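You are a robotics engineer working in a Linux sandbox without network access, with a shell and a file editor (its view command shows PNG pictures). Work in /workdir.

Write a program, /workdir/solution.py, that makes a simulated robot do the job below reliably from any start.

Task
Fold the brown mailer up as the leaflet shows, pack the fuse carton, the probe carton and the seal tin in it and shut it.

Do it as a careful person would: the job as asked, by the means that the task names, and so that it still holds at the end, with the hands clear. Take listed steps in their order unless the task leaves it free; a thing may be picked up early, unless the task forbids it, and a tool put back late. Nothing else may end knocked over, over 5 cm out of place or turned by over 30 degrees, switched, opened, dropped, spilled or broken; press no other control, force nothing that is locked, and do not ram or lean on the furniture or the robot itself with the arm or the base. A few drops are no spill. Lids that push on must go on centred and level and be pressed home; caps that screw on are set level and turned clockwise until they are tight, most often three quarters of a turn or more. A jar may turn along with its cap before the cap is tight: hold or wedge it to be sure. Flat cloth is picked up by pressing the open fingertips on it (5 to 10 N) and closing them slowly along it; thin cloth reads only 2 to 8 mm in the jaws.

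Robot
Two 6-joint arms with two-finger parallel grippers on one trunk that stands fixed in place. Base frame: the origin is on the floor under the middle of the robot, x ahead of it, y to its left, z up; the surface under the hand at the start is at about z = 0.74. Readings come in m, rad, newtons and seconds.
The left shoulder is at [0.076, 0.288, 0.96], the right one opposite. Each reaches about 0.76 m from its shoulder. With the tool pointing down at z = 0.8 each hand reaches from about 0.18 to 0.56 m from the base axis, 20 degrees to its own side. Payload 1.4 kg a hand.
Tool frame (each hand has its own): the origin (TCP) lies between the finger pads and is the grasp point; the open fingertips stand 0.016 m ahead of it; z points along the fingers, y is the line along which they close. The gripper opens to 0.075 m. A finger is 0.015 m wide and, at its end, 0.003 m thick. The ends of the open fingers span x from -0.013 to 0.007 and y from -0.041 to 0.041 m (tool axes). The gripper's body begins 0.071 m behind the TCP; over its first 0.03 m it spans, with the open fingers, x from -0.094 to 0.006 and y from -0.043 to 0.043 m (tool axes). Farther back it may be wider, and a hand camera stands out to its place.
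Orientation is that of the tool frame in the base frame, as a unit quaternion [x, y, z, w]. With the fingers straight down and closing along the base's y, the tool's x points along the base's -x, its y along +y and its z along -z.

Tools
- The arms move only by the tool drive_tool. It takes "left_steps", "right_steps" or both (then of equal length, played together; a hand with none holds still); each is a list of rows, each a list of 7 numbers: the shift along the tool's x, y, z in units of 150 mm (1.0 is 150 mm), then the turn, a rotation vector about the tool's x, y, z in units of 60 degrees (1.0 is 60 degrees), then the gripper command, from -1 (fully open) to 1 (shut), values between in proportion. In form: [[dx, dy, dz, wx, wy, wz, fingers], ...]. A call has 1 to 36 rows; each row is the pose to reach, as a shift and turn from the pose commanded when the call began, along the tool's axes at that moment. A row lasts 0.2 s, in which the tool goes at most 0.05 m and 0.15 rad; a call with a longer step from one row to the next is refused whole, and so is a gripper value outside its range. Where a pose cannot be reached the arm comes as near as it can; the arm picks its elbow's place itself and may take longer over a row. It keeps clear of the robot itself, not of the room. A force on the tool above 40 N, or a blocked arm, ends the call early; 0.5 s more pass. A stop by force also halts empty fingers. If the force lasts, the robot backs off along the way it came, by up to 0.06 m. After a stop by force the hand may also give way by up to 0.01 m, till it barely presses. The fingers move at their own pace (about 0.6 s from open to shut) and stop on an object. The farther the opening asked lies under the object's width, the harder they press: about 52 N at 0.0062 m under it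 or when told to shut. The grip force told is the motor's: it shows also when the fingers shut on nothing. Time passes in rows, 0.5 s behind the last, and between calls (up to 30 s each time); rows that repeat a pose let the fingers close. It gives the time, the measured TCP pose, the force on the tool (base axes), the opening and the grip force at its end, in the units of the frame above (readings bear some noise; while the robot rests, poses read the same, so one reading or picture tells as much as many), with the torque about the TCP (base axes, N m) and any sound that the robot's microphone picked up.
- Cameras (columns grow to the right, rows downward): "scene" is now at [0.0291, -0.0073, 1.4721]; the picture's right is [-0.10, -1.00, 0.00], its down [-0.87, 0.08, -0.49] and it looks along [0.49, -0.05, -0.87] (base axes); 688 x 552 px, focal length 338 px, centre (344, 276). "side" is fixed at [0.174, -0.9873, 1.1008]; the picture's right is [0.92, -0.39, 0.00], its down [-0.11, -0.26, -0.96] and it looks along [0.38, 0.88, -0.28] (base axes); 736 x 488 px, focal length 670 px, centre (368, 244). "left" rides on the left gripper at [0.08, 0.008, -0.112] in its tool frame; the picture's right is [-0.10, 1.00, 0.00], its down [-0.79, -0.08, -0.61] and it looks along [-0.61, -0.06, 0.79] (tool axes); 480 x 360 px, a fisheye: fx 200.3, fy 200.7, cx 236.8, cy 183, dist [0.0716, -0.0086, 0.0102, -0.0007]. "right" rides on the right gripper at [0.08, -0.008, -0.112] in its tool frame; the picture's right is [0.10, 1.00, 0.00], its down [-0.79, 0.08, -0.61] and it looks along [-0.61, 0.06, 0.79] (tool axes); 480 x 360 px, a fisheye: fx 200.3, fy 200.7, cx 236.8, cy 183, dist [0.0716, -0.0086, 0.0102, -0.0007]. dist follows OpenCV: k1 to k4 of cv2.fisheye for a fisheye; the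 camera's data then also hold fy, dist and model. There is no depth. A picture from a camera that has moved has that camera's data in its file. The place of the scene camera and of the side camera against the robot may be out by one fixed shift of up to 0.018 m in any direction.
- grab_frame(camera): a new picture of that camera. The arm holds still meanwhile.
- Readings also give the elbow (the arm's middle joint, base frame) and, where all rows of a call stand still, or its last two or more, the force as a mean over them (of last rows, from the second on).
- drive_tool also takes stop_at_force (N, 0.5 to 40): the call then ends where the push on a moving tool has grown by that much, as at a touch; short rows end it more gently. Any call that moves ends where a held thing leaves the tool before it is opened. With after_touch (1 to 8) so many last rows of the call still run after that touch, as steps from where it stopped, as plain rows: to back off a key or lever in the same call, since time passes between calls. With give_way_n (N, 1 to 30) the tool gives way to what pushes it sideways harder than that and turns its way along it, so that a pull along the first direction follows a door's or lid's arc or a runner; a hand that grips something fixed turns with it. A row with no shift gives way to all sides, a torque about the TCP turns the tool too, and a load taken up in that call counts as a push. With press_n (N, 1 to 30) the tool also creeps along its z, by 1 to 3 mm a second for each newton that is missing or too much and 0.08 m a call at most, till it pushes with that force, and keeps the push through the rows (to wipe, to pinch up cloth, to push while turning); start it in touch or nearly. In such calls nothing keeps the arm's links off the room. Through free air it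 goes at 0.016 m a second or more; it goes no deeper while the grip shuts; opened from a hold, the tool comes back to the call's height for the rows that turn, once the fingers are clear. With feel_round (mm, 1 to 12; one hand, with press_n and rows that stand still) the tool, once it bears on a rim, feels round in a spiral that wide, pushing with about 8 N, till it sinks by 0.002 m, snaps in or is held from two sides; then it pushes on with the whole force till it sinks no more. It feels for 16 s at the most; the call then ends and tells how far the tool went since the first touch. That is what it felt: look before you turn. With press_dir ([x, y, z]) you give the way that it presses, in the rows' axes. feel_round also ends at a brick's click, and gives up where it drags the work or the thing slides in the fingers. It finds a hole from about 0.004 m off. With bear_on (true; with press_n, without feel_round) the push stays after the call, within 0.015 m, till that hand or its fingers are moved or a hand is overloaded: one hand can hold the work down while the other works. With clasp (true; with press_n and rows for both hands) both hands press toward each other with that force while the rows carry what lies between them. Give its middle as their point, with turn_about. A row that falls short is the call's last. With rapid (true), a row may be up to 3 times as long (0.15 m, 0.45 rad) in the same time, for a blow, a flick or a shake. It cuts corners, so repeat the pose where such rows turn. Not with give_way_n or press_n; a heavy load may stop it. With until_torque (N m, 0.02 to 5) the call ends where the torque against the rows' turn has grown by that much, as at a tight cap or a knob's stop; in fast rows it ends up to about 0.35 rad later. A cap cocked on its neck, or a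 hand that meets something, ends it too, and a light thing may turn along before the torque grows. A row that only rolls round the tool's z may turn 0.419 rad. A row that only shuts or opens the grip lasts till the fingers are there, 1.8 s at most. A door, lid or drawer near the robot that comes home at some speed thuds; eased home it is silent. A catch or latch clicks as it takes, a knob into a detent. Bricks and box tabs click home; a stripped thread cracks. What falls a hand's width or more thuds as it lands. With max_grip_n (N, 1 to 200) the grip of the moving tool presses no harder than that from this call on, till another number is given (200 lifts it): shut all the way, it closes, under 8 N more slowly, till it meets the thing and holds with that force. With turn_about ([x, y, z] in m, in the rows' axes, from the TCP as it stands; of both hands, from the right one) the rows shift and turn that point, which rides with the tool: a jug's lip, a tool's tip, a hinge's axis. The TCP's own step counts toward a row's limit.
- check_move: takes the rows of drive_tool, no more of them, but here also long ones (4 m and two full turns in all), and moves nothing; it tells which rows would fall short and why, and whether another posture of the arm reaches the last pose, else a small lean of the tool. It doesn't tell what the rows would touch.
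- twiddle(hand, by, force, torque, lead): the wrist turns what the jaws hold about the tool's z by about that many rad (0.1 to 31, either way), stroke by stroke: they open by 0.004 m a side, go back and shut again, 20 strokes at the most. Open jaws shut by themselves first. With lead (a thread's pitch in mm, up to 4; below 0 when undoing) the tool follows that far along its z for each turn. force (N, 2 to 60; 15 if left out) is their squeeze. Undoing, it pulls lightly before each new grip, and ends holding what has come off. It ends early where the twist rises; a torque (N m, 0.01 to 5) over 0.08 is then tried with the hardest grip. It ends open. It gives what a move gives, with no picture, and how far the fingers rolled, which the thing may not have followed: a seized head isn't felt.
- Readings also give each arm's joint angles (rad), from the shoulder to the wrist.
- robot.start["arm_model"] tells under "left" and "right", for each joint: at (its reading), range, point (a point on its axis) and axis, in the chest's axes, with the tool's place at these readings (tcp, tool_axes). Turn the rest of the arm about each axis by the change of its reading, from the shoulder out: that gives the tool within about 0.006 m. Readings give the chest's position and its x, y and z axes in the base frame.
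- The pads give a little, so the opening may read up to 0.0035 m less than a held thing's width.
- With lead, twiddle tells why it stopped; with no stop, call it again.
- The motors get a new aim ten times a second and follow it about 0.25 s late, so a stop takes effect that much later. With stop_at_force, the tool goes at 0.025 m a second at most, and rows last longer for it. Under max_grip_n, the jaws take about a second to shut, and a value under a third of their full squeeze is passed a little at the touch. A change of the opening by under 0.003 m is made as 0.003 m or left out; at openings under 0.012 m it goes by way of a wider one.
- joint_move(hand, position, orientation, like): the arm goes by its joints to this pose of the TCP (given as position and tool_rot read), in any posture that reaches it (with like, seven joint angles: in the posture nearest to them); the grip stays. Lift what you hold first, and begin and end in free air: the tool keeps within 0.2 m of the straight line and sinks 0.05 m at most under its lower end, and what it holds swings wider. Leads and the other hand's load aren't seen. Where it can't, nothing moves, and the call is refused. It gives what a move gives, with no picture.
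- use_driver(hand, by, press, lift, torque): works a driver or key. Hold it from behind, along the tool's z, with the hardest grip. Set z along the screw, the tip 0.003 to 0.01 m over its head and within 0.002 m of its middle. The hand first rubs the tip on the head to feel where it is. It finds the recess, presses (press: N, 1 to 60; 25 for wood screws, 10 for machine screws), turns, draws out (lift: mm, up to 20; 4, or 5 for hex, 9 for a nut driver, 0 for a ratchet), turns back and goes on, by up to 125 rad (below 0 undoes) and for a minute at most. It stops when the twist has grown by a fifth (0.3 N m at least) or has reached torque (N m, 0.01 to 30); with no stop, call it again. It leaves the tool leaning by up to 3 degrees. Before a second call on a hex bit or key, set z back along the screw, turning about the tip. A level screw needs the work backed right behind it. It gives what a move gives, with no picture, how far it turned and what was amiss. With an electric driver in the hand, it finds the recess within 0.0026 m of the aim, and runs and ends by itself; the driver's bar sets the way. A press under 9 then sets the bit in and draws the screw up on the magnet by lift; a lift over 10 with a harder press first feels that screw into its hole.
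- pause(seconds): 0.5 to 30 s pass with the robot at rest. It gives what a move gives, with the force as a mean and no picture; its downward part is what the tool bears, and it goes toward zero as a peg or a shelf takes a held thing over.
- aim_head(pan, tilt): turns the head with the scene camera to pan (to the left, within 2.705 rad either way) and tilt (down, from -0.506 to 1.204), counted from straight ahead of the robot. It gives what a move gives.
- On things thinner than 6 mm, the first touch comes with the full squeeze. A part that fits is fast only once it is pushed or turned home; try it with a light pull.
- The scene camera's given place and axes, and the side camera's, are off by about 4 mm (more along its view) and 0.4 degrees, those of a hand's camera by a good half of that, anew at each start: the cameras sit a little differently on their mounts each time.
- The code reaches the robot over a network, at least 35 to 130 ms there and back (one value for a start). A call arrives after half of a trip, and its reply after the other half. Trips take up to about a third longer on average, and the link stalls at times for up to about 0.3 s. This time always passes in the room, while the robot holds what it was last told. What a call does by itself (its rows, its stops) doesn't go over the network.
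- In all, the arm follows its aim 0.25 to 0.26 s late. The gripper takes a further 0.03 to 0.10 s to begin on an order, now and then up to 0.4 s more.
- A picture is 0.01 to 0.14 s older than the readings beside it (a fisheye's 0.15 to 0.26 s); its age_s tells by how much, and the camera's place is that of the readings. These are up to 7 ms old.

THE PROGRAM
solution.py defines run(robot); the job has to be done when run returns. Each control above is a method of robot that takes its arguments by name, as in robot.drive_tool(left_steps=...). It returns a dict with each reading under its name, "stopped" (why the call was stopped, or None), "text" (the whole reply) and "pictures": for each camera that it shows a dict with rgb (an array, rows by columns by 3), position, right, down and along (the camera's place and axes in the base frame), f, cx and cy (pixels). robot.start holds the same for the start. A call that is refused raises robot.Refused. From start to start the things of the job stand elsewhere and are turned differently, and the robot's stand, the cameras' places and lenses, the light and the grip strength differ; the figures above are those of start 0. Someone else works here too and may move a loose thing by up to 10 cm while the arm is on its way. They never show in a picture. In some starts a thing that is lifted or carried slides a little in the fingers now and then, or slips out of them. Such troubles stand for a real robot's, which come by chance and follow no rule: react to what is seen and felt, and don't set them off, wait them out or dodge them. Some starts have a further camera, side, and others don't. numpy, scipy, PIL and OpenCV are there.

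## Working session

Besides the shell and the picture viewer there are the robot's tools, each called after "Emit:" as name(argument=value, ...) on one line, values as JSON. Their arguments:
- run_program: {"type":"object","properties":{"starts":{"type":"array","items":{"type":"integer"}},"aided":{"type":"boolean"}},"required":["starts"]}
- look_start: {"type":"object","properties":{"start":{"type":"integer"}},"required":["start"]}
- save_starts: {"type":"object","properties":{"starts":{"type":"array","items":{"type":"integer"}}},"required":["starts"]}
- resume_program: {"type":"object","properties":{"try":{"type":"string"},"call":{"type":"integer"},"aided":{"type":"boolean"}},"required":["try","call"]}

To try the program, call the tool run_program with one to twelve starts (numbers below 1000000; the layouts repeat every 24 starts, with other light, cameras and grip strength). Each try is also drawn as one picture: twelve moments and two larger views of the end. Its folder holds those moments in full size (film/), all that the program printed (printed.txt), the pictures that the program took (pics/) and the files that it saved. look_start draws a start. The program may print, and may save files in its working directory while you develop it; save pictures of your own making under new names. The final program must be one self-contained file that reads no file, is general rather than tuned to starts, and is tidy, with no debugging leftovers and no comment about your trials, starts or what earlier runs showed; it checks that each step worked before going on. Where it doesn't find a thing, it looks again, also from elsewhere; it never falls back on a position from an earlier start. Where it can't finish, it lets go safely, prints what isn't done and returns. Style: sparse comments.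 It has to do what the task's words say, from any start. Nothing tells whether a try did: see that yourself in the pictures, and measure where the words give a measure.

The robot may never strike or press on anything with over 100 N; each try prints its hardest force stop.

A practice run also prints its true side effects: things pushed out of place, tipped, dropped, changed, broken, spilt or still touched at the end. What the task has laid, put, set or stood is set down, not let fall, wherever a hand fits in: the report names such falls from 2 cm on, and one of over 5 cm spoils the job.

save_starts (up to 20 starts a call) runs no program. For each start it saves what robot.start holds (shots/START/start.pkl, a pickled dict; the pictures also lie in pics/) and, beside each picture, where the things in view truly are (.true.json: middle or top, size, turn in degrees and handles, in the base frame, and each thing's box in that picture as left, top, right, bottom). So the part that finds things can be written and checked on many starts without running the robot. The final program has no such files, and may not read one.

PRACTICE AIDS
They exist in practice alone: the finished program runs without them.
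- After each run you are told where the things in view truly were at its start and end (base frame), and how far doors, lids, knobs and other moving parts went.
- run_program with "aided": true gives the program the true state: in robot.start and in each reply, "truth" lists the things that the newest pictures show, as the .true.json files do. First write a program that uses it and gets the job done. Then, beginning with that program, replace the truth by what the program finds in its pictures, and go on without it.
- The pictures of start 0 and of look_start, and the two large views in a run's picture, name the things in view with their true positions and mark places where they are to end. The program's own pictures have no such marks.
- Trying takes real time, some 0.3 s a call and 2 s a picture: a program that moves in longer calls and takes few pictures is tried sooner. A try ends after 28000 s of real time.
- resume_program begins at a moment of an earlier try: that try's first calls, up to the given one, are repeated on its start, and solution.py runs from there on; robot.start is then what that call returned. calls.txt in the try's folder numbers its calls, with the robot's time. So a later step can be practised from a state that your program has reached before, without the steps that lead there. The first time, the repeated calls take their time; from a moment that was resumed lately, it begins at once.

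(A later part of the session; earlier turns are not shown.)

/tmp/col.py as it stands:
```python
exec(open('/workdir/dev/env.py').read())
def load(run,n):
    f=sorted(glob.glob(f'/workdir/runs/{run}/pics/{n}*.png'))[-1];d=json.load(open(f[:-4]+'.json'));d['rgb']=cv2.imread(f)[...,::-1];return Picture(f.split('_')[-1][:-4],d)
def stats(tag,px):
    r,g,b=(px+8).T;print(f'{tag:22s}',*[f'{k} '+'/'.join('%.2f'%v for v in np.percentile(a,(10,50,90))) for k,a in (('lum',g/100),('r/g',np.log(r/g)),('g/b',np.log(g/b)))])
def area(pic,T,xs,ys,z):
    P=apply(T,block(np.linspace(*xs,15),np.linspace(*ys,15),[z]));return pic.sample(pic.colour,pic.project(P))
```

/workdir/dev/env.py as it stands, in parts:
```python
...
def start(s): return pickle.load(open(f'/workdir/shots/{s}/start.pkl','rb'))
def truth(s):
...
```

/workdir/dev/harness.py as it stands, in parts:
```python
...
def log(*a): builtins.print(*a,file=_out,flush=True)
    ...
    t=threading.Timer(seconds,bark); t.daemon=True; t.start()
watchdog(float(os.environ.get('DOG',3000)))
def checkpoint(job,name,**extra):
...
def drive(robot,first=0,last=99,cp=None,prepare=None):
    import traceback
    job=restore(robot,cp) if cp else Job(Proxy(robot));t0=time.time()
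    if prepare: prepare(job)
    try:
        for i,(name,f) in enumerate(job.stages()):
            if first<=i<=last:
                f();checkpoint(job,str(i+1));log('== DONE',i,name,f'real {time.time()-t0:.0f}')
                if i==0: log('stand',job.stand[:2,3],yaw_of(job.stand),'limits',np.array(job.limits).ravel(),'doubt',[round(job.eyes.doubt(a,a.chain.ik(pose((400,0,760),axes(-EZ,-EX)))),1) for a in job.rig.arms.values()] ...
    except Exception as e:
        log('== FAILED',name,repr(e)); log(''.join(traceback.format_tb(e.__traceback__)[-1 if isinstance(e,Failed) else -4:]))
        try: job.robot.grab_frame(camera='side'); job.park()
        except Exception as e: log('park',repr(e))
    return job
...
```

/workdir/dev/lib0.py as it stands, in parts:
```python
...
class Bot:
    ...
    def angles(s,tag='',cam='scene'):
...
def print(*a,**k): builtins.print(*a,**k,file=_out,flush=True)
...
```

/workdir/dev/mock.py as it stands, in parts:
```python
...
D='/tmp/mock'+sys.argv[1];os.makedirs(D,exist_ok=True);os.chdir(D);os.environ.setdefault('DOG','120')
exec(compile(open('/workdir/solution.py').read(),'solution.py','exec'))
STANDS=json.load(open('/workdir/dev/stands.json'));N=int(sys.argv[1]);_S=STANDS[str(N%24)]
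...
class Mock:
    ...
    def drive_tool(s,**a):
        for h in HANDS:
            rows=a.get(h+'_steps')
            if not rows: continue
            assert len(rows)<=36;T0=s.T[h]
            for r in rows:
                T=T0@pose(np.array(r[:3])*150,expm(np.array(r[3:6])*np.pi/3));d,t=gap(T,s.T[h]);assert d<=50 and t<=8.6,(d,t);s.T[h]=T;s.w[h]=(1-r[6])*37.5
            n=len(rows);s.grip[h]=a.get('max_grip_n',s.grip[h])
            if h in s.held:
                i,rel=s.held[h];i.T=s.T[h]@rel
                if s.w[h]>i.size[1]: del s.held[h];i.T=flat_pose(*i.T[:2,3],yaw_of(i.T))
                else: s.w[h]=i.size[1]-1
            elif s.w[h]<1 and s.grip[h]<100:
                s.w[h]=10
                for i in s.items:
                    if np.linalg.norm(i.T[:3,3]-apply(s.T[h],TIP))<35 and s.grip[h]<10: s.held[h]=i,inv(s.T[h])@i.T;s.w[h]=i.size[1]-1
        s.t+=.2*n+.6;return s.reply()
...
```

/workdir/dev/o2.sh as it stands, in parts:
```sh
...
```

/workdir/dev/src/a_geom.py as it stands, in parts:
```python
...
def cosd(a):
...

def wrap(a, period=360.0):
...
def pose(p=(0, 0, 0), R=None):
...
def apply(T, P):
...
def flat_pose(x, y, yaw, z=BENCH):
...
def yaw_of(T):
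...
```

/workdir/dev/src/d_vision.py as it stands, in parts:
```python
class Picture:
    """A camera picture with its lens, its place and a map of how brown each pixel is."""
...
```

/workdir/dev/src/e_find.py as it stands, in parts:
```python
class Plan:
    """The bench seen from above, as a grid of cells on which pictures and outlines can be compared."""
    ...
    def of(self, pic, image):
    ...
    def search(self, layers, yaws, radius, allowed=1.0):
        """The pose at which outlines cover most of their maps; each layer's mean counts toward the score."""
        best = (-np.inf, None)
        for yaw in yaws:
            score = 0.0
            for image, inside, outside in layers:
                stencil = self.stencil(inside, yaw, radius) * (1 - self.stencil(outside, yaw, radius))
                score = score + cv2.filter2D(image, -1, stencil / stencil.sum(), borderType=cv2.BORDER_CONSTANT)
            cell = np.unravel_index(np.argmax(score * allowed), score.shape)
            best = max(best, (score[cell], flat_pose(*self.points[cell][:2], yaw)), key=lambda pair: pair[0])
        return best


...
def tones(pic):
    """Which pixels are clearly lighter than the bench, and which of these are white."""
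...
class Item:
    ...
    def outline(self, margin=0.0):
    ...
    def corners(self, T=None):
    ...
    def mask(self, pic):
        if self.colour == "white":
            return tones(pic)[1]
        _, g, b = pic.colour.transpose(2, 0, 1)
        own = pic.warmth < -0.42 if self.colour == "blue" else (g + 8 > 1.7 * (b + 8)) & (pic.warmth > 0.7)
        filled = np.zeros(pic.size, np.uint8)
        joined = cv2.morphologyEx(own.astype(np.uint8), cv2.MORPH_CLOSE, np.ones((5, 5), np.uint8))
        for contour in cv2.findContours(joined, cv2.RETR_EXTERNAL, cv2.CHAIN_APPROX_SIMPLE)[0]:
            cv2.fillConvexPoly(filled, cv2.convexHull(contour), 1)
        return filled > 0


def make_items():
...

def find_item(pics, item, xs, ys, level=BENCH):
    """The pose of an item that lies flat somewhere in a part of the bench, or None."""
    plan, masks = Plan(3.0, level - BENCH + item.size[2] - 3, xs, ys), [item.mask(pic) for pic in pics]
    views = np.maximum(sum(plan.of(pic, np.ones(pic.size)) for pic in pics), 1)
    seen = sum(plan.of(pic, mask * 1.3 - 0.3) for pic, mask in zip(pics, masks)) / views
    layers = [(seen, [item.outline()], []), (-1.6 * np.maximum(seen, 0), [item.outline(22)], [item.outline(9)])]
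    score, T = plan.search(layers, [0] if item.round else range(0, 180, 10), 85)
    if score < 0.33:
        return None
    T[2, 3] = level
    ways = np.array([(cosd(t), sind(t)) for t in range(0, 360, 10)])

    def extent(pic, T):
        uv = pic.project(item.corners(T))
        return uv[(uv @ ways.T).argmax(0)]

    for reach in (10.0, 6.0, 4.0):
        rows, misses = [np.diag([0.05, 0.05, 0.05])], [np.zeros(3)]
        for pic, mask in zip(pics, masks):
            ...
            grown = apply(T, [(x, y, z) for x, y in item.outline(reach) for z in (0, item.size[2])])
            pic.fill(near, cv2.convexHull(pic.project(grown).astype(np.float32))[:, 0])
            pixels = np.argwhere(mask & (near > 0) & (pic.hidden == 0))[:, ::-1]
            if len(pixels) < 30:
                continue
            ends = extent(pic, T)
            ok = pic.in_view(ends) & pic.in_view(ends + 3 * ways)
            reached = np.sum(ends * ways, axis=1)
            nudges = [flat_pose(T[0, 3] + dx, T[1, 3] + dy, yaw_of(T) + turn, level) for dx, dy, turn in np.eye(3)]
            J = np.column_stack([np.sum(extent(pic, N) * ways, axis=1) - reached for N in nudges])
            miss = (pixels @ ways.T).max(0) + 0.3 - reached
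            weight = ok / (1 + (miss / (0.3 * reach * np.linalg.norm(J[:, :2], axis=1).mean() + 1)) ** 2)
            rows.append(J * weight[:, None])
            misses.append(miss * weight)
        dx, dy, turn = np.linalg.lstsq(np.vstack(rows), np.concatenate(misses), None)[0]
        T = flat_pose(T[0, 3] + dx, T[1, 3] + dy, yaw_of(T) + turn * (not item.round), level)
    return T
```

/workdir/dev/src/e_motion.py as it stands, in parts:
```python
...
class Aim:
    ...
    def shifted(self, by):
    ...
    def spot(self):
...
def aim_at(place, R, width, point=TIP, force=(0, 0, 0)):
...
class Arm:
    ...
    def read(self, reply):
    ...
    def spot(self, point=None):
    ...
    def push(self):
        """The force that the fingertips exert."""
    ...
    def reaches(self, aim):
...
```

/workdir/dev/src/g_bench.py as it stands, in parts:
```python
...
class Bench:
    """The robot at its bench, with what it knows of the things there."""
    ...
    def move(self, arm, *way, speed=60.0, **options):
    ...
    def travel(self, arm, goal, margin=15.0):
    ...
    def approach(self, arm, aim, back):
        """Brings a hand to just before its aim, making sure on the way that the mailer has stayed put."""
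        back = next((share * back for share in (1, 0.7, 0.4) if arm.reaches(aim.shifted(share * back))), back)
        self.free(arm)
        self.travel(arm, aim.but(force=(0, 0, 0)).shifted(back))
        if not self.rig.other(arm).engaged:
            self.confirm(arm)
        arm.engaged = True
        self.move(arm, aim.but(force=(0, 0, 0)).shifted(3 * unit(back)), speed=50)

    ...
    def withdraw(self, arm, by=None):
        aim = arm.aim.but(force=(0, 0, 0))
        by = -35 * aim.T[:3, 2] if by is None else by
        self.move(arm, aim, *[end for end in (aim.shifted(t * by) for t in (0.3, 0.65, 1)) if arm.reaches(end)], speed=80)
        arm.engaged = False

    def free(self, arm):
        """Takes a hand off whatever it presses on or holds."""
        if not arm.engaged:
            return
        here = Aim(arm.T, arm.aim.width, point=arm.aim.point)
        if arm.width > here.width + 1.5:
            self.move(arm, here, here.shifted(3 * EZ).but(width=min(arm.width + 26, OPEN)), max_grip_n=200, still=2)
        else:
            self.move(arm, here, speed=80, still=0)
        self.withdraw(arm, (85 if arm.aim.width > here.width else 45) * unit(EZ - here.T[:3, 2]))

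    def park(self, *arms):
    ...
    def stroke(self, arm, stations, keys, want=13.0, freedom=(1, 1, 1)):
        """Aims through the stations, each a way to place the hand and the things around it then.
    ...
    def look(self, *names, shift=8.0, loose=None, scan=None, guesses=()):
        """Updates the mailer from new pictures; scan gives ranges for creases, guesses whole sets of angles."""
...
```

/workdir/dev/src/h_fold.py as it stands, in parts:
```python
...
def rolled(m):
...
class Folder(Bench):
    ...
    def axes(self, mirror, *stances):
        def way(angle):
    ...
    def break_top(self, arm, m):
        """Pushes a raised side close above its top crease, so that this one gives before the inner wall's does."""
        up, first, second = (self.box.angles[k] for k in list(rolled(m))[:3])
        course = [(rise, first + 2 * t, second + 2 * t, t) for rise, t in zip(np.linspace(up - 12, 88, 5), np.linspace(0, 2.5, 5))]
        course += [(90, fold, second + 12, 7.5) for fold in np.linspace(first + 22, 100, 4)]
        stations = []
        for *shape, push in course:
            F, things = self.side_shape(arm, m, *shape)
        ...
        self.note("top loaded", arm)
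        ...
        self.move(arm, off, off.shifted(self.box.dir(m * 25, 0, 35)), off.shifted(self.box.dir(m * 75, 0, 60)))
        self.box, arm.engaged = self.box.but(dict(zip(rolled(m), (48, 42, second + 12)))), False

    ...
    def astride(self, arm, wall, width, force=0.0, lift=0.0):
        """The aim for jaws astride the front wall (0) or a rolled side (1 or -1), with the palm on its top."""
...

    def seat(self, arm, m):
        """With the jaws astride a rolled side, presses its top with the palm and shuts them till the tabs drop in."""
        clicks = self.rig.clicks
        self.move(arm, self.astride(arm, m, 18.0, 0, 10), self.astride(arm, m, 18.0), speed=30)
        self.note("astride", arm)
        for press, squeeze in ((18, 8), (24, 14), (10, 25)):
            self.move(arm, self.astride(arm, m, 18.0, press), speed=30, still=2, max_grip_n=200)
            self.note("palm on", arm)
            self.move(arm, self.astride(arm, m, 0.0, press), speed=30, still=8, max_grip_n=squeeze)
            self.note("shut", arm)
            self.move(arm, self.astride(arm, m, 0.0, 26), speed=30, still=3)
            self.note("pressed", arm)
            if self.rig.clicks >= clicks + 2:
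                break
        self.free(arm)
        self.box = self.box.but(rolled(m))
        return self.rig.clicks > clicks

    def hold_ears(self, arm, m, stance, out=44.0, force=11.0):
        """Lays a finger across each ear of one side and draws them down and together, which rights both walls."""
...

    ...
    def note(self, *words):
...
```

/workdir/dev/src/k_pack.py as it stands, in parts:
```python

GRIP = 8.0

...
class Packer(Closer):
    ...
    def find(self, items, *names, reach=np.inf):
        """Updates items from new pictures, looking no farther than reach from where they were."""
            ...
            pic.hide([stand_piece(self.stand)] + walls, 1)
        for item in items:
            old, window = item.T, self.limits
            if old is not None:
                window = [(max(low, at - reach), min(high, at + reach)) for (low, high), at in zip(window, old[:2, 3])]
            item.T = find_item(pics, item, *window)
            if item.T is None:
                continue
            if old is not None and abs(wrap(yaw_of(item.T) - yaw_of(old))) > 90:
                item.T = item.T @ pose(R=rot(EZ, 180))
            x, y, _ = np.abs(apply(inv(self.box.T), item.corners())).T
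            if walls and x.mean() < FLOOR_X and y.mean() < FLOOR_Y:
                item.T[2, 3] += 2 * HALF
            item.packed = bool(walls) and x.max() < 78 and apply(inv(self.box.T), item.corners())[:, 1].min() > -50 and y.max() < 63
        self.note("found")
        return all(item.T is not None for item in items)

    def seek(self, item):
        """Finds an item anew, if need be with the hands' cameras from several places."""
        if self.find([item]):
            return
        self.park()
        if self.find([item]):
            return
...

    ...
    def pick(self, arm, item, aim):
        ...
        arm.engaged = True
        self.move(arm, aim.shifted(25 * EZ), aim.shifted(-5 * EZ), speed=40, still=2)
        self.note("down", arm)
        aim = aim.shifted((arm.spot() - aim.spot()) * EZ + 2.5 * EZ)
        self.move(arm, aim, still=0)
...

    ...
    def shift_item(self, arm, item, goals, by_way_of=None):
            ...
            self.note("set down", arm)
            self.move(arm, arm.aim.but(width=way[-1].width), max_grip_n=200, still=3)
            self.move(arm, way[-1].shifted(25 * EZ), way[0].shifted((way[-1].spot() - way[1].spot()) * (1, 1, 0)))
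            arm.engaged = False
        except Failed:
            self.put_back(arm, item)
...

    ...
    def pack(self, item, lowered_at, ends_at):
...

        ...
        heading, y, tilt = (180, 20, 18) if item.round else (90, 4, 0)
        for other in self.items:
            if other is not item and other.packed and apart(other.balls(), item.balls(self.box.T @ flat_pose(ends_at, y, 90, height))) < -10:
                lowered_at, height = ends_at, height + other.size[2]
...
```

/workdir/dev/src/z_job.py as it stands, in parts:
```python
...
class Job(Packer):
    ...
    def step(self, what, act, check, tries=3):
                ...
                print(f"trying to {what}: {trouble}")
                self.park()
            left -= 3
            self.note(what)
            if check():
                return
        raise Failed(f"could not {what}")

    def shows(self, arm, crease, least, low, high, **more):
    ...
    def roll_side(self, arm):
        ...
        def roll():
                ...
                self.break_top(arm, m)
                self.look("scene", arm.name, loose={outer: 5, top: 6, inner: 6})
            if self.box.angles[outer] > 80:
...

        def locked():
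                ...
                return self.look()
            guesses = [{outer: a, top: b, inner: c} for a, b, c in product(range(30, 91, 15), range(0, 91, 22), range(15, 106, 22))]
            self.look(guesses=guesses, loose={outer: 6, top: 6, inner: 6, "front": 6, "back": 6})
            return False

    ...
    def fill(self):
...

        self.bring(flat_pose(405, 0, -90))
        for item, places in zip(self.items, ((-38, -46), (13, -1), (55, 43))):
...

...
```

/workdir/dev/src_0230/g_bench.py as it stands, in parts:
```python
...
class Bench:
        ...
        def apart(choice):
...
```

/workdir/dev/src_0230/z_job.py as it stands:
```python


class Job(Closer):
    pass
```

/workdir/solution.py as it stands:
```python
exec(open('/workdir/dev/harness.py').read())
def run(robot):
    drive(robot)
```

```bash
cd /workdir/runs; for s in 23 10 0 7; do echo == $s; ../dev/o2.sh 048_start$s 'DONE 3' 'DONE 4' 'pry up|fit.*(front|tuck)=' '^(front=|tuck|lid)' | sed 's/m=.*true[^]]*\] [-0-9.]*//' | head -11 | tr '\n' ' '; echo; ../dev/o2.sh 048_start$s 'DONE 8' 'DONE 10' 'pry up|fit.*inner.=[0-9~]*\(.\) outer' '^(outer|top|inner)' | grep -v '!' | sed 's/m=.*true[^]]*\] [-0-9.]*//; s/inner+[89]. outer+90 top+9.//' | tr '\n' ' '; echo; done | cut -c1-1100
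```

```text
== 23
 204 pry up l @-23,-76,47 o-0,25,-8 f-2,0,-0 w46 | 392,39,741 177 t0 front7 [210] fit  front=6~1(7) 217 pry up l @-19,-108,42 o-0,-9,-6 f-2,7,-0 w46 | 392,39,741 177 t0 front45 [223] fit  front=18~1(18) 238 pry up r @-1,269,41 o-4,-21,-4 f-1,-0,1 w46 | 392,39,742 177 t0 tuck7 [244] fit  tuck=4~1(7) 251 pry up r @4,290,38 o-0,1,-3 f-1,-5,1 w46 | 392,39,742 177 t0 tuck48 [257] fit  tuck=18~1(21) [275] fit  back=33~1(33) tuck=22~1(22) lid=-0~2(1) [294] fit  back=79~1(80) tuck=22~1(22) lid=2~1(1) 
 388 pry up r @221,-5,48 o5,-0,-0 f-5,0,-0 w44 | 435,-1,741 -91 t0 inner+17 outer+2 top+21 [394] fit  inner+=7~1(3) outer+=1~0(0) 401 pry up r @220,-10,40 o3,1,-0 f-4,0,0 w44 | 435,-1,741 -91 t0 inner+18 outer+1 top+24 [407] fit  inner+=11~1(4) outer+=1~0(0) 484 pry up l @-223,-3,50 o-4,-0,-0 f5,-0,-1 w46 | 447,3,741 -85 t0 inner+89 inner-18 outer+90 outer-2 top+91 top-22 [490] fit  front=85~1(91) inner-=7~1(3) outer-=1~0(nan) 497 pry up l @-217,-9,44 o-1,1,1 f6,2,-2 w46 | 447,3,741 -85 t0 inner+89 inner-19 outer+90 top+91 top-27 [503] fit  front=85~1(91) inner-=13~1(5) outer-=1~0(nan) 
== 10
 173 pry up l @-28,-78,51 o-4,24,-5 f-2,1,1 w46 | 386,31,741 -179 t0 front9 [179] fit  front=7~1(9) 186 pry up l @-20,-110,41 o0,-9,-7 f-1,6,-0 w46 | 386,31,741 -179 t0 front44 [192] fit  front=16~1(18) 207 pry up r @-4,276,42 o-4,-19,-5 f-1,1,0 w44 | 386,31,742 -179 t0 tuck8 [213] fit  tuck=5~1(8) 220 pry up r @3,296,36 o0,4,-5 f-0,-4,2 w44 | 386,31,742 -179 t0 tuck44 [226] fit  tuck=15~1(18) [244] fit  back=31~1(33) tuck=19~1(20) lid=4~1(1) [263] fit  back=80~1(81) tuck=20~1(20) lid=3~1(1) 
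 357 pry up r @226,-4,48 o6,-1,-1 f-4,0,-0 w44 | 428,-2,741 -91 t0 inner+16 outer+4 top+17 [363] fit  inner+=2~1(1) outer+=1~0(0) 370 pry up r @223,-7,46 o5,0,-1 f-4,-1,-2 w44 | 428,-2,741 -91 t0 inner+17 outer+3 top+21 [376] fit  inner+=7~1(3) outer+=1~0(0) 383 pry up r @221,-10,40 o4,1,-2 f-3,-1,-1 w44 | 428,-2,741 -91 t0 inner+18 top+25 [389] fit  inner+=11~1(4) outer+=1~0(0) 454 pry up l @-225,-3,50 o-6,-1,-0 f4,-2,-1 w45 | 436,3,741 -87 t0 inner+89 inner-16 outer+90 outer-4 top+91 top-18 [460] fit  front=85~1(91) inner-=4~1(1) outer-=1~0(nan) 467 pry up l @-220,-7,45 o-3,1,0 f4,-2,-1 w45 | 436,3,741 -87 t0 inner+89 inner-18 outer+90 outer-2 top+91 top-24 [473] fit  front=84~1(91) inner-=10~1(4) outer-=1~0(nan) 
== 0
 135 pry up l @-24,-79,47 o-1,24,-7 f-1,0,0 w46 | 395,27,741 179 t0 front10 [141] fit  front=7~1(10) 148 pry up l @-22,-108,39 o0,-8,-8 f-1,6,0 w46 | 395,27,741 179 t0 front46 [154] fit  front=16~1(20) 169 pry up r @-0,271,40 o-3,-21,-7 f1,1,1 w46 | 395,27,742 179 t0 tuck10 [175] fit  tuck=7~1(10) 182 pry up r @5,293,35 o-0,3,-3 f-1,-5,-0 w46 | 395,27,742 179 t0 tuck47 [188] fit  tuck=17~1(20) [206] fit  back=35~1(33) tuck=24~1(21) lid=-2~1(1) [225] fit  back=79~1(79) tuck=21~1(21) lid=3~1(1) 
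 319 pry up r @223,-4,48 o5,-0,-1 f-6,1,-0 w46 | 435,-4,741 -92 t0 inner+17 outer+3 top+20 [325] fit  inner+=4~1(2) outer+=1~0(0) 332 pry up r @219,-10,42 o4,1,-1 f-5,-1,-1 w46 | 435,-4,741 -92 t0 inner+18 outer+1 top+26 [338] fit  inner+=10~1(4) outer+=1~0(0) 
== 7
 225 pry up l @-25,-79,47 o-2,23,-7 f-2,2,-0 w46 | 388,41,741 177 t0 front5 [231] fit  front=4~1(5) 238 pry up l @-21,-109,42 o0,-8,-8 f-0,6,-0 w46 | 388,41,741 177 t0 front45 [244] fit  front=16~1(19) 259 pry up r @-1,270,41 o-3,-22,-4 f-1,-1,0 w46 | 388,41,742 177 t0 tuck5 [265] fit  tuck=2~1(5) 272 pry up r @2,292,39 o0,1,-4 f0,-4,0 w46 | 388,41,742 177 t0 tuck47 [278] fit  tuck=17~1(20) [296] fit  back=33~1(33) tuck=21~1(21) lid=1~1(1) [315] fit  back=79~1(80) tuck=22~1(21) lid=2~1(1) 
 409 pry up r @223,-4,48 o5,0,-0 f-5,-2,-1 w46 | 431,-4,741 -91 t0 inner+16 outer+3 top+19 [415] fit  inner+=4~1(2) outer+=1~0(0) 422 pry up r @220,-8,43 o5,0,-0 f-5,-0,0 w46 | 431,-4,741 -91 t0 inner+18 outer+2 top+23 [428] fit  inner+=8~1(3) outer+=1~0(0) 511 pry up l @-224,-4,49 o-3,-0,1 f4,-3,-1 w45 | 433,-1,741 -89 t0 inner+90 inner-17 outer+90 outer-3 top+90 top-21 [517] fit  front=85~1(88) inner-=8~1(3) outer-=1~0(nan) 524 pry up l @-219,-7,42 o-2,3,2 f3,-2,-1 w45 | 433,-1,741 -89 t0 inner+90 inner-18 outer+90 outer-2 top+90 top-26 [530] fit  front=85~1(88) inner-=11~1(4) outer-=1~0(nan) 
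```

```bash
cd /workdir/runs; for s in 23 7; do ../dev/o2.sh 048_start$s 'DONE 3' 'DONE 4' 'pry in' '^(front=|tuck|lid)' | sed 's/|.*t0//' | tr '\n' ' '; echo;  done; ../dev/o2.sh 048_start10 'DONE 8' 'DONE 10' 'pry in' '^(outer|top|inner)\+' | sed 's/|.*t0//' | tr '\n' ' '; echo; grep -A24 "def pry" ../dev/src_0230/h_fold.py | sed -n '6,13p'; grep -h "pry(" 02[2-5]*/solution.py | cut -c1-200 | sort -u
```

```text
 202 pry in l @-23,-126,1 o2,-1,1 f-0,6,-4 w46  215 pry in l @-19,-124,1 o6,1,-6 f1,5,-3 w46  front7 236 pry in r @3,309,-1 o3,-0,-2 f-2,-5,-3 w46  249 pry in r @5,308,-1 o5,-1,-6 f-1,-5,-1 w46  tuck7 
 223 pry in l @-23,-127,0 o2,-2,-0 f-2,6,-3 w46  236 pry in l @-21,-126,0 o4,-1,-4 f-1,6,-1 w46  front5 257 pry in r @2,311,-1 o2,2,-1 f-1,-6,-4 w46  270 pry in r @2,309,-1 o2,0,-4 f2,-5,-3 w46  tuck5 
 355 pry in r @239,-3,1 o3,-3,0 f-7,3,-4 w44  368 pry in r @238,-7,1 o2,-7,-5 f-5,2,-0 w44  inner+1 top+2 381 pry in r @237,-11,1 o1,-11,-10 f-4,2,-1 w44  inner+3 top+5  ![428] heard: click, click 452 pry in l @-240,-2,2 o-3,-2,2 f5,0,-3 w45  inner+89 outer+90 top+91 465 pry in l @-238,-8,2 o-2,-8,-6 f4,-2,-2 w45  inner+89 outer+90 top+91  ![524] heard: click, click 
        for t in np.linspace(0, 1, 7) ** 1.3:
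            box = flat.but({k: flat.angles[k] + t * (a - flat.angles[k]) for k, a in angles.items()})
            F = box.frames()[panel]
            force = push * min(1, 1.75 - 1.25 * t) * (-F[:3, :3] @ vec(*PANELS[panel][2], 0) + 0.25 * min(1, 2.5 * t) * F[:3, 2])
            stations.append((partial(finger, apply(F, (*edge, 0.5)), inward=inward, width=45, toward=-EZ, force=force),
                             self.around(arm, box, touched=[name for k in angles for name in offspring(k)])))
        way = self.stroke(arm, stations, keys, freedom=(0, 0.5, 0))
        first = way[0].but(force=-3 * EZ)
    job.pry(L,'tuck',(0,TUCK_END),dict(tuck=46),10,job.axes(1,(-90,5,180),(-90,-10,180)))
    job.pry(R,'front',(25,-129.3),dict(front=54),10,job.axes(1,(90,5,180),(90,-10,180)))
    job.pry(R,'inner+',(EDGE_X,0),{'top+':50},10,job.axes(1,(104,21,-90),(79,20,-90)))
```

```bash
cd /workdir/dev; rm -rf ../runs/999_tmp; cat > /tmp/c3.py <<'E'
exec(open('/workdir/dev/env.py').read())
for s in range(24):
    st=start(s);T=truth(s);out=[]
    for cam in('scene','left'):
        pic=Picture(cam,st['pictures'][cam]);f=[f for f in glob.glob(f'/workdir/shots/{s}/pics/*{cam}.true.json')][0]
        t={t['name']:t for t in json.load(open(f))['things']}.get('fuse carton')
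        r,g,b=pic.colour.transpose(2,0,1)+8;y=np.log(g**3/(b*r*r))
        if t and t.get('box'):
            x0,y0,x1,y1=t['box'];v=y[max(y0,0):y1,max(x0,0):x1];out.append(f'{cam[0]} %.2f %.2f'%tuple(np.percentile(v,(75,92))))
        if cam=='scene': out.append('card %.2f'%np.percentile(y[pic.card],90))
    print(s,*out,end=' | ')
E
python3 /tmp/c3.py
```

```text
0 s 0.46 0.59 card 0.08 l 0.45 0.74 | 1 s 0.67 0.88 card 0.19 l 0.56 0.91 | 2 s 0.93 1.15 card 0.14 l 0.96 1.19 | 3 s 0.57 0.70 card 0.23 l 0.71 0.90 | 4 s 0.78 0.90 card 0.22 l 0.80 0.94 | 5 s 0.50 0.68 card 0.16 l 0.61 0.76 | 6 s 0.47 0.61 card 0.21 l 0.43 0.71 | 7 s 0.45 0.60 card 0.09 l 0.22 0.31 | 8 s 0.55 0.71 card 0.13 l 0.28 0.36 | 9 s 0.54 0.70 card 0.30 l 0.62 0.80 | 10 s 0.39 0.57 card 0.14 l 0.31 0.46 | 11 card 0.20 l 0.61 0.84 | 12 s 0.81 0.96 card 0.16 l 0.91 1.04 | 13 s 0.58 0.74 card 0.33 l 0.54 0.62 | 14 s 0.56 0.68 card 0.26 l 0.52 0.82 | 15 s 0.60 0.79 card 0.02 l 0.75 0.96 | 16 s 0.22 0.48 card 0.08 l 0.80 0.99 | 17 s 0.37 0.50 card 0.29 l 0.47 0.55 | 18 s 0.52 0.76 card 0.06 l 0.41 0.53 | 19 s 0.72 0.97 card 0.08 l 0.78 0.94 | 20 s 0.49 0.65 card 0.27 l 0.51 0.62 | 21 s 0.66 0.80 card 0.19 l 0.60 0.74 | 22 s 0.33 0.54 card 0.31 l 0.50 0.77 | 23 s 0.54 0.71 card 0.29 l 0.42 0.57 | 
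```

```bash
cd /workdir/dev; cat > /tmp/c3.py <<'E'
exec(open('/tmp/col.py').read())
def feat(pic):
    r,g,b=pic.colour.transpose(2,0,1);old=(g+8>1.7*(b+8))&(pic.warmth>.7);return g-b,old
for s in range(24):
    st=start(s);pic=Picture('scene',st['pictures']['scene']);f=[f for f in glob.glob(f'/workdir/shots/{s}/pics/*scene.true.json')][0]
    t={t['name']:t for t in json.load(open(f))['things']}.get('fuse carton');y,old=feat(pic)
    if t: x0,y0,x1,y1=t['box'];w=np.s_[max(y0,0):y1,max(x0,0):x1];v=y[w][old[w]];print(s,'%d: %.0f/%.0f c%.0f'%(len(v),*np.percentile(v if len(v) else [0],(20,70)),np.median(y[pic.card])),end=' | ')
for run,n,crop in (('048_start10','621_scene',(280,250,400,330)),('048_start23','645_scene',(280,240,400,320)),('048_start7','*_scene',(270,230,420,330))):
    p=load(run,n);y,old=feat(p);w=np.s_[crop[1]:crop[3],crop[0]:crop[2]];v=y[w][old[w]];print('\n',run,len(v),np.percentile(v if len(v) else [0],(10,50,70,80,90,99)),np.median(y[p.card]),end='')
E
python3 /tmp/c3.py
```

```text
0 462: 82/112 c44 | 1 396: 63/111 c38 | 2 626: 69/127 c40 | 3 289: 76/114 c40 | 4 344: 67/123 c42 | 5 301: 80/115 c40 | 6 220: 58/92 c43 | 7 417: 77/113 c43 | 8 469: 73/104 c37 | 9 86: 58/120 c47 | 10 266: 90/100 c42 | Traceback (most recent call last):
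  File "/tmp/c3.py", line 7, in <module>
    if t: x0,y0,x1,y1=t['box'];w=np.s_[max(y0,0):y1,max(x0,0):x1];v=y[w][old[w]];print(s,'%d: %.0f/%.0f c%.0f'%(len(v),*np.percentile(v if len(v) else [0],(20,70)),np.median(y[pic.card])),end=' | ')
                      ~^^^^^^^
KeyError: 'box'
```

```bash
cd /workdir/dev; sed -i "s/    if t: x0/    if t and 'box' in t: x0/; s/for s in range(24)/for s in range(11,24)/" /tmp/c3.py; python3 /tmp/c3.py
```

```text
12 407: 71/112 c38 | 13 284: 82/111 c45 | 14 172: 77/126 c50 | 15 666: 67/109 c42 | 16 43: 35/94 c41 | 17 225: 88/103 c44 | 18 466: 66/107 c41 | 19 438: 55/125 c40 | 20 382: 85/114 c44 | 21 449: 67/113 c40 | 22 197: 14/63 c43 | 23 358: 58/101 c43 | 
 048_start10 3007 [ 32.6  38.2  39.9  40.7  92.6 138.9] 38.23352
 048_start23 2045 [32.6 36.7 37.8 38.3 38.8 40.6] 36.717148
 048_start7 365 [25.3 29.  31.8 33.  34.5 35.6] 34.099045
```

```bash
cd /workdir/dev; python3 - <<'E'
import re
def sub(p,a,b,n=1):
    s=open(p).read();assert a in s,(p,a);open(p,'w').write(s.replace(a,b) if n==0 else s.replace(a,b,n))
p='src/e_find.py'
sub(p,'''        if self.colour == "white":
            return tones(pic)[1]
        _, g, b = pic.colour.transpose(2, 0, 1)
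        own = pic.warmth < -0.42 if self.colour == "blue" else (g + 8 > 1.7 * (b + 8)) & (pic.warmth > 0.7)
''','''        _, g, b = pic.colour.transpose(2, 0, 1)
        if self.colour == "white":
            return cv2.morphologyEx(tones(pic)[1].astype(np.uint8), cv2.MORPH_CLOSE, np.ones((3, 3), np.uint8)) > 0
        own = pic.warmth < -0.42 if self.colour == "blue" else (g + 8 > 1.7 * (b + 8)) & (pic.warmth > 0.7) & (g - b > 56)
''')
s=open(p).read();i=s.index('def find_item');j=s.index('    ways = np.array([(cosd(t)')
s=s[:i]+'''def find_item(pics, item, limits, reach):
    """The pose of an item that lies flat within the bench's limits and within reach of where it was, or None."""
    plan, masks = Plan(3.0, item.size[2] - 3, *limits), [item.mask(pic) for pic in pics]
    views = sum(plan.of(pic, np.ones(pic.size)) for pic in pics)
    seen = sum(plan.of(pic, mask) for pic, mask in zip(pics, masks)) / np.maximum(views, 1)
    _, blob, sizes, _ = cv2.connectedComponentsWithStats((seen > 0.6).astype(np.uint8))
    seen *= (blob == 0) | (sizes[blob, cv2.CC_STAT_AREA] * plan.step ** 2 < 2.6 * item.size[0] * item.size[1])
    layers = [(1.3 * seen - 0.3 * np.minimum(views, 1), [item.outline()], []), (-1.6 * seen, [item.outline(22)], [item.outline(9)])]
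    allowed = 1.0 if item.T is None else np.linalg.norm(plan.points - item.T[:3, 3], axis=2) < reach
    score, T = plan.search(layers, [0] if item.round else range(0, 180, 10), 85, allowed)
    if score < 0.36:
        return None
'''+s[j:].replace(', level)',')')
s=s.replace('''            cell = np.unravel_index(np.argmax(score * allowed), score.shape)
''','''            score = score * allowed
            cell = np.unravel_index(np.argmax(score), score.shape)
''')
open(p,'w').write(s)

p='src/k_pack.py'
s=open(p).read();i=s.index('        for item in items:\n            old, window');j=s.index('        self.note("found")')
s=s[:i]+'''        for item in items:
            old, item.T, item.packed = item.T, find_item(pics, item, self.limits, reach), False
            if item.T is None:
                continue
            if old is not None and abs(wrap(yaw_of(item.T) - yaw_of(old))) > 90:
                item.T = item.T @ pose(R=rot(EZ, 180))
            x, y, _ = apply(inv(self.box.T), item.corners()).T
            if walls and abs(x.mean()) < FLOOR_X and abs(y.mean()) < FLOOR_Y:
                item.T[2, 3] += 2 * HALF
                item.packed = np.abs(x).max() < 82 and -53 < y.min() and y.max() < 66
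'''+s[j:]
s=s.replace('''        if self.find([item]):
            return
        self.park()
        if self.find([item]):''','''        if self.find([item], reach=130):
            return
        self.park()
        if self.find([item]):''')
s=s.replace('GRIP = 8.0','GRIP = 10.0')
s=s.replace('''        self.move(arm, aim.shifted(25 * EZ), aim.shifted(-5 * EZ), speed=40, still=2)
        self.note("down", arm)
''','''        self.move(arm, aim.shifted(25 * EZ), aim.shifted(2 * EZ), speed=40, still=2)
        for depth in (1.5, 5, 8):
            if arm.push()[2] < -2:
                break
            self.move(arm, aim.shifted(-depth * EZ), speed=20, still=2)
        self.note("down", arm)
''')
s=s.replace('''            self.move(arm, arm.aim.but(width=way[-1].width), max_grip_n=200, still=3)
            self.move(arm, way[-1].shifted(25 * EZ), way[0].shifted((way[-1].spot() - way[1].spot()) * (1, 1, 0)))
            arm.engaged = False
''','''            self.move(arm, arm.aim.but(width=way[-1].width), still=4)
            item.T = flat_pose(*way[-1].spot()[:2], 0)
            self.move(arm, way[-1].shifted(25 * EZ), way[0].shifted((way[-1].spot() - way[1].spot()) * (1, 1, 0)), max_grip_n=200)
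            arm.engaged = False
''')
s=s.replace('''        for other in self.items:
            if other is not item and other.packed and apart(''','''        self.find([other for other in self.items if other.packed], reach=130)
        for other in self.items:
            if other.packed and apart(''')
open(p,'w').write(s)

p='src/g_bench.py'
sub(p,'''here.shifted(3 * EZ).but(width=min(arm.width + 26, OPEN)), max_grip_n=200, still=2)''','''here.shifted(3 * EZ).but(width=min(arm.width + 26, OPEN)), still=3)''')
sub(p,'''        self.move(arm, aim, *[end for end in (aim.shifted(t * by) for t in (0.3, 0.65, 1)) if arm.reaches(end)], speed=80)
''','''        way = [end for end in (aim.shifted(t * by) for t in (0.3, 0.65, 1)) if arm.reaches(end)]
        self.move(arm, aim, *way, speed=80, max_grip_n=200)
''')

p='src/h_fold.py'
s=open(p).read();i=s.index('    def seat(');j=s.index('    def hold_ears')
s=s[:i]+'''    def seat(self, arm, m):
        """With the jaws astride a rolled side, squeezes it and presses its top with the palm till the tabs drop in."""
        clicks = self.rig.clicks
        self.move(arm, arm.aim.but(width=max(arm.aim.width, 27.0)), speed=30, still=2)
        self.move(arm, self.astride(arm, m, 27.0, 0, 10), self.astride(arm, m, 27.0), speed=30)
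        self.note("astride", arm)
        for press in (4, 12, 20):
            self.move(arm, self.astride(arm, m, 20.0, press), self.astride(arm, m, 0.0, press), speed=30, still=5, max_grip_n=200)
            self.note("shut", arm)
            self.move(arm, self.astride(arm, m, 0.0, 26), speed=30, still=3)
            self.note("pressed", arm)
            self.move(arm, self.astride(arm, m, 0.0, 6), speed=30, still=3)
            self.note("eased", arm)
            if self.rig.clicks >= clicks + 2:
                break
        self.free(arm)
        self.box = self.box.but(rolled(m))

'''+s[j:]
open(p,'w').write(s)

p='src/z_job.py'
sub(p,'''            guesses = [{outer: a, top: b, inner: c} for a, b, c in product(range(30, 91, 15), range(0, 91, 22), range(15, 106, 22))]
            self.look(guesses=guesses, loose={outer: 6, top: 6, inner: 6, "front": 6, "back": 6})
            return False''','''            if self.box.angles[top] > 20:
                self.box = self.box.but({top: 54, inner: 0.6 * max(self.box.angles[inner], 35)})
            hooked = [{outer: 88, top: 75, inner: 95}] * (self.box.angles[top] > 20)
            self.look(guesses=hooked + [{outer: a} for a in range(25, 76, 5)], loose={outer: 6, "front": 6, "back": 6})
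            return False''')
sub(p,'''                self.look("scene", arm.name, loose={outer: 5, top: 6, inner: 6})''','''                self.look("scene", arm.name, loose={outer: 5, top: 2, inner: 2})''')
sub('src/h_fold.py','(48, 42, second + 12)','(49, 52, second + 2)')
sub(p,'''            self.park()
            return self.look(scan={"lid": (30, 92)}).angles["lid"] > 84
''','''            self.park()
            self.look()
            self.travel(left, aim_at(self.box.at(-200, -20, 160), *self.axes(1, (10, 40, 190)), OPEN))
            angle = self.look("scene", "left", scan={"lid": (30, 92)}).angles["lid"]
            self.park()
            return angle > 84
''')
E
for s in 23 10 7; do ./o2.sh 048_start$s 'DONE 8' 'DONE 10' 'fit.*top.=' | sed 's/m=.*true[^]]*\] [-0-9.]*//'; done
```

```text
[437] fit  outer+=50~0(50) top+=29~2(54) inner+=40~3(12)
 ![460] heard: click, click
[531] fit  outer-=49~0(50) top-=35~3(54) inner-=38~3(17)
 ![560] heard: click, click

[419] fit  outer+=50~0(50) top+=43~3(54) inner+=31~3(18)
 ![428] heard: click, click
[501] fit  outer-=50~0(51) top-=27~2(45) inner-=28~3(5)
 ![524] heard: click, click

[458] fit  outer+=50~0(50) top+=46~3(52) inner+=29~3(22)
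 ![465] stopped in row 4 (right hand): the held thing left the tool; the commanded pose is now the measured one
 ![484] heard: click, click
[558] fit  outer-=49~0(50) top-=44~3(46) inner-=28~3(25)
 ![565] stopped in row 4 (left hand): the held thing left the tool; the commanded pose is now the measured one
 ![584] heard: click, click
```

```bash
cd /workdir/dev; sed -i 's/            if arm.push()\[2\] < -2:/            if arm.spot()[2] - arm.aim.spot()[2] > 2.2:/' src/k_pack.py; sed -i 's/loose={outer: 5, top: 2, inner: 2})/loose={outer: 5, top: 1, inner: 8})/' src/z_job.py
python3 - <<'E'
import json
S=json.load(open('stands.json'));print(S['23'],S['10'])
S.update({'23':[632.5,-50,-108,185,644],'10':[650,-200,-80,185,640],'0':[665,-192.5,-95,188,594],'7':[557.5,-95,-75,185,748]});json.dump(S,open('stands.json','w'))
E
cat > /tmp/c4.py <<'E'
exec(open('/tmp/col.py').read())
for run,n,lim in (('048_start10','621_scene',((185,745),(-661,640))),('048_start23','645_scene',((185,745),(-497,644))),('048_start7','*_scene',((185,745),(-548,748)))):
    p=load(run,n)
    for it in make_items():
        t=time.time();T=find_item([p],it,lim,np.inf);print(run,it.name,None if T is None else (T[:2,3],round(yaw_of(T))),'%.1fs'%(time.time()-t))
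E
python3 /tmp/c4.py; (OMP_NUM_THREADS=1 DOG=500 timeout 520 python3 mock.py 23 | tail -8) & (OMP_NUM_THREADS=1 DOG=500 timeout 520 python3 mock.py 7 | tail -8 > /tmp/m10.txt); wait; cat /tmp/m10.txt
```

```text
[648, -64, -109, 185, 700] [650, -207, -80, 206, 700]
048_start10 probe carton (array([411.7,  52.5]), 0) 0.2s
048_start10 fuse carton (array([419.3,   2.1]), -4) 0.2s
048_start10 seal tin (array([ 339.7, -407.2]), 0) 0.0s
048_start23 probe carton (array([405.8,  59. ]), 2) 0.1s
048_start23 fuse carton (array([225.6, 397.8]), 15) 0.1s
048_start23 seal tin (array([ 242.8, -394.4]), 0) 0.0s
048_start7 probe carton (array([420.7,  46. ]), 171) 0.1s
048_start7 fuse carton (array([356.9, 483.2]), 33) 0.1s
048_start7 seal tin (array([ 349.5, -404. ]), 0) 0.0s
trying to set the fuse carton aside: the fuse carton is not in the jaws
trying to set the fuse carton aside: the fuse carton is not in the jaws
== FAILED making room Failed('could not set the fuse carton aside')
  File "/workdir/dev/src/z_job.py", line 29, in step
    raise Failed(f"could not {what}")

park KeyError('side')
 cpu 20.508366107940674
trying to set the seal tin aside: the seal tin is not in the jaws
trying to set the seal tin aside: the seal tin is not in the jaws
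== FAILED making room Failed('could not set the seal tin aside')
  File "/workdir/dev/src/z_job.py", line 29, in step
    raise Failed(f"could not {what}")

park KeyError('side')
 cpu 12.932730913162231
```

```bash
cd /workdir/dev; sed -i 's/s.grip\[h\]<10:/s.grip[h]<12:/' mock.py; sed -i "s/try: job.robot.grab_frame(camera='side'); job.park()/try: job.robot.grab_frame(camera='side' if 'side' in job.robot.start['pictures'] else 'scene'); job.park()/" harness.py; cat > mk.sh <<'E'
#!/bin/bash
# mock several starts, two at a time
cd /workdir/dev; printf '%s\n' "$@" | xargs -P2 -I{} sh -c 'OMP_NUM_THREADS=1 DOG=400 timeout 420 python3 mock.py {} 2>&1 | grep -v "^stand\|stroke.*room [0-9]" | tail -6 | sed "s/^/{}: /" > /tmp/mk_{}.txt'; for s in "$@"; do cat /tmp/mk_$s.txt; done
E
chmod +x mk.sh; ./mk.sh 23 7 8 9 16 17 20 11
```

```text
23:  cpu 79.17389464378357
7:  cpu 76.91411972045898
8:  cpu 81.29140162467957
9:  cpu 81.3868715763092
16:     raise IndexError(f"index {obj} is out of bounds for axis {axis} "
16:                      f"with size {N}")
16: 
16: park KeyError('side')
16:  cpu 74.12553215026855
17:  cpu 68.80410242080688
20:    travel from [ 230.  520. 1000.] [-50.  11.  88.  81.  90. -15.] slack 7 furn 144 things 330 partner 547
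20:    travel to no ik [ 454.4   30.1 1030.6]
20: trying to fold the tuck flap: the left arm finds no free way
20:  cpu 85.09786939620972
11:  cpu 91.85368633270264
```

```bash
cd /workdir/dev; grep -B6 -A12 "FAILED" /tmp/mock16/out.txt | cut -c1-170 | head -22; grep -B7 -A3 "travel from" /tmp/mock20/out.txt | cut -c1-170
```

```text
[522] tuck creased l at [-24.8   8.6 175.3] off [ 0. -0. -0.] push [-0.5 -0.2  1.1] felt [0. 0. 0.] w 0.0
[526] fit  m=0.96 n=508 [400.    2.2 740. ] -90.3 | true [] None tuck=59~1(nan) lid=2~1(nan)
[529] fit  m=0.98 n=496 [399.4   2.1 740. ] -90.2 | true [] None 
[531] lid going l at [-15.1  22.  181. ] off [ 0. -0. -0.] push [-0.6 -0.2  0.6] felt [0. 0. 0.] w 0.0
[532] lid down l at [-15.2 -46.6 107.6] off [ 0. -0. -0.] push [-0.9 -0.1  1.1] felt [0. 0. 0.] w 0.0
[536] fit  m=0.97 n=470 [399.    1.9 740. ] -90.1 | true [] None lid=46~0(nan) tuck=59~1(nan)
== FAILED shutting the lid IndexError('index 2 is out of bounds for axis 0 with size 1')
  File "<string>", line 11, in call
  File "/workdir/dev/mock.py", line 43, in drive_tool
    s.t+=.2*n+.6;return s.reply()
                        ~~~~~~~^^
  File "/workdir/dev/mock.py", line 25, in reply
    q=s.ch[h].ik(s.T[h]);r|={h+'_position':list(s.T[h][:3,3]/1000),h+'_tool_rot':list(Rotation.from_matrix(s.T[h][:3,:3]).as_quat()),h+'_joint angles':list(np.insert(q,2,
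                                                                                                                                                            ~~~~~~~~~^^^^^
    raise IndexError(f"index {obj} is out of bounds for axis {axis} "
                     f"with size {N}")

park KeyError('side')
[466] fit  m=0.98 n=218 [401.9  -2.3 740. ] -89.8 | true [] None tuck=18~2(nan) wing+=93~1(nan) lid=1~2(nan)
[469] fit  m=0.97 n=312 [401.6  -1.4 740. ] -89.9 | true [] None 
[474] fit  m=0.99 n=198 [402.   -0.7 740. ] -89.8 | true [] None 
[477] wing broken l at [-126.7   37.9  127. ] off [ 0. -0. -0.] push [-0.8 -0.4  0. ] felt [0. 0. 0.] w 0.0
[478] wing square l at [-93.9  20.5 129.2] off [ 0. -0. -0.] push [-0.9 -0.6  0.3] felt [0. 0. 0.] w 0.0
[480] wing creased l at [-44.4  57.6 131. ] off [ 0.  0. -0.] push [-1.3 -1.5  0.7] felt [0. 0. 0.] w 0.0
[487] fit  m=0.96 n=212 [401.6  -0.6 740. ] -89.8 | true [] None tuck=16~3(nan) wing-=94~1(nan) lid=2~2(nan)
   travel from [ 230.  520. 1000.] [-50.  11.  88.  81.  90. -15.] slack 7 furn 144 things 330 partner 547
   travel to no ik [ 454.4   30.1 1030.6]
trying to fold the tuck flap: the left arm finds no free way
[489] fit  m=0.97 n=251 [401.2  -0.4 740. ] -90.1 | true [] None tuck=12~3(nan) lid=4~2(nan)
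```

```bash
cd /workdir/dev; sed -i "s|^exec(compile(open('/workdir/solution.py').read(),'solution.py','exec'))|exec(compile(open(os.environ.get('SOL','/workdir/solution.py')).read(),'solution.py','exec'))|" mock.py; cp /tmp/mock23/cp_12.pkl /tmp/cp12.pkl; cp /tmp/mock23/cp_11.pkl /tmp/cp11.pkl; cat > /tmp/sol1.py <<'E'
exec(open('/workdir/dev/harness.py').read())
import inspect
ROOMS=[]
_s2=Bench.stroke
def _st(job,arm,*a,**k):
    try: return _s2(job,arm,*a,**k)
    finally: ROOMS.append('%s %.0f/%.0f'%(inspect.stack()[1].function,*job.last_room))
Bench.stroke=_st
def run(robot):
    def prep(job): job.box=job.box.but(T=flat_pose(float(os.environ['X']),float(os.environ.get('Y',0)),-90));job.station=job.box.T
    drive(robot,12,cp='../../tmp/cp12',prepare=prep);log(os.environ['X'],*ROOMS)
E
for x in 355 375 390 405; do X=$x SOL=/tmp/sol1.py OMP_NUM_THREADS=1 python3 mock.py 47 | grep -v "stroke\|cpu" | cut -c1-250| tail -3; done
```

```text
355 fold_wing 11/12 fold_wing 12/13 fold_tuck 13/14 lower_lid 13/0 back_up 13/0 tuck_in 3/0 press_shut 13/0
375 fold_wing 11/13 fold_wing 11/13 fold_tuck 13/14 lower_lid 13/0 back_up 12/0 tuck_in 3/0 press_shut 13/0
390 fold_wing 11/11 fold_wing 11/13 fold_tuck 13/14 lower_lid 13/0 back_up 13/0 tuck_in 3/0 press_shut 13/0
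405 fold_wing 11/8 fold_wing 12/13 fold_tuck 13/11 lower_lid 13/0 back_up 13/6 tuck_in 3/0 press_shut 13/0
```

```bash
cd /workdir/dev; sed -i 's/self.bring(flat_pose(405, 0, -90))/self.bring(flat_pose(390, 0, -90))/' src/z_job.py; sed -i 's/if arm.reaches(aim.shifted(share \* back))), back)/if arm.reaches(aim.shifted(share * back))), 0.2 * back)/' src/g_bench.py; sed -i "s/os.environ.get('DOG',3000)/os.environ.get('DOG',6000)/" harness.py; ./mk.sh 16 0
```

```text
16:  cpu 80.7940320968628
0:  cpu 79.36216735839844
```

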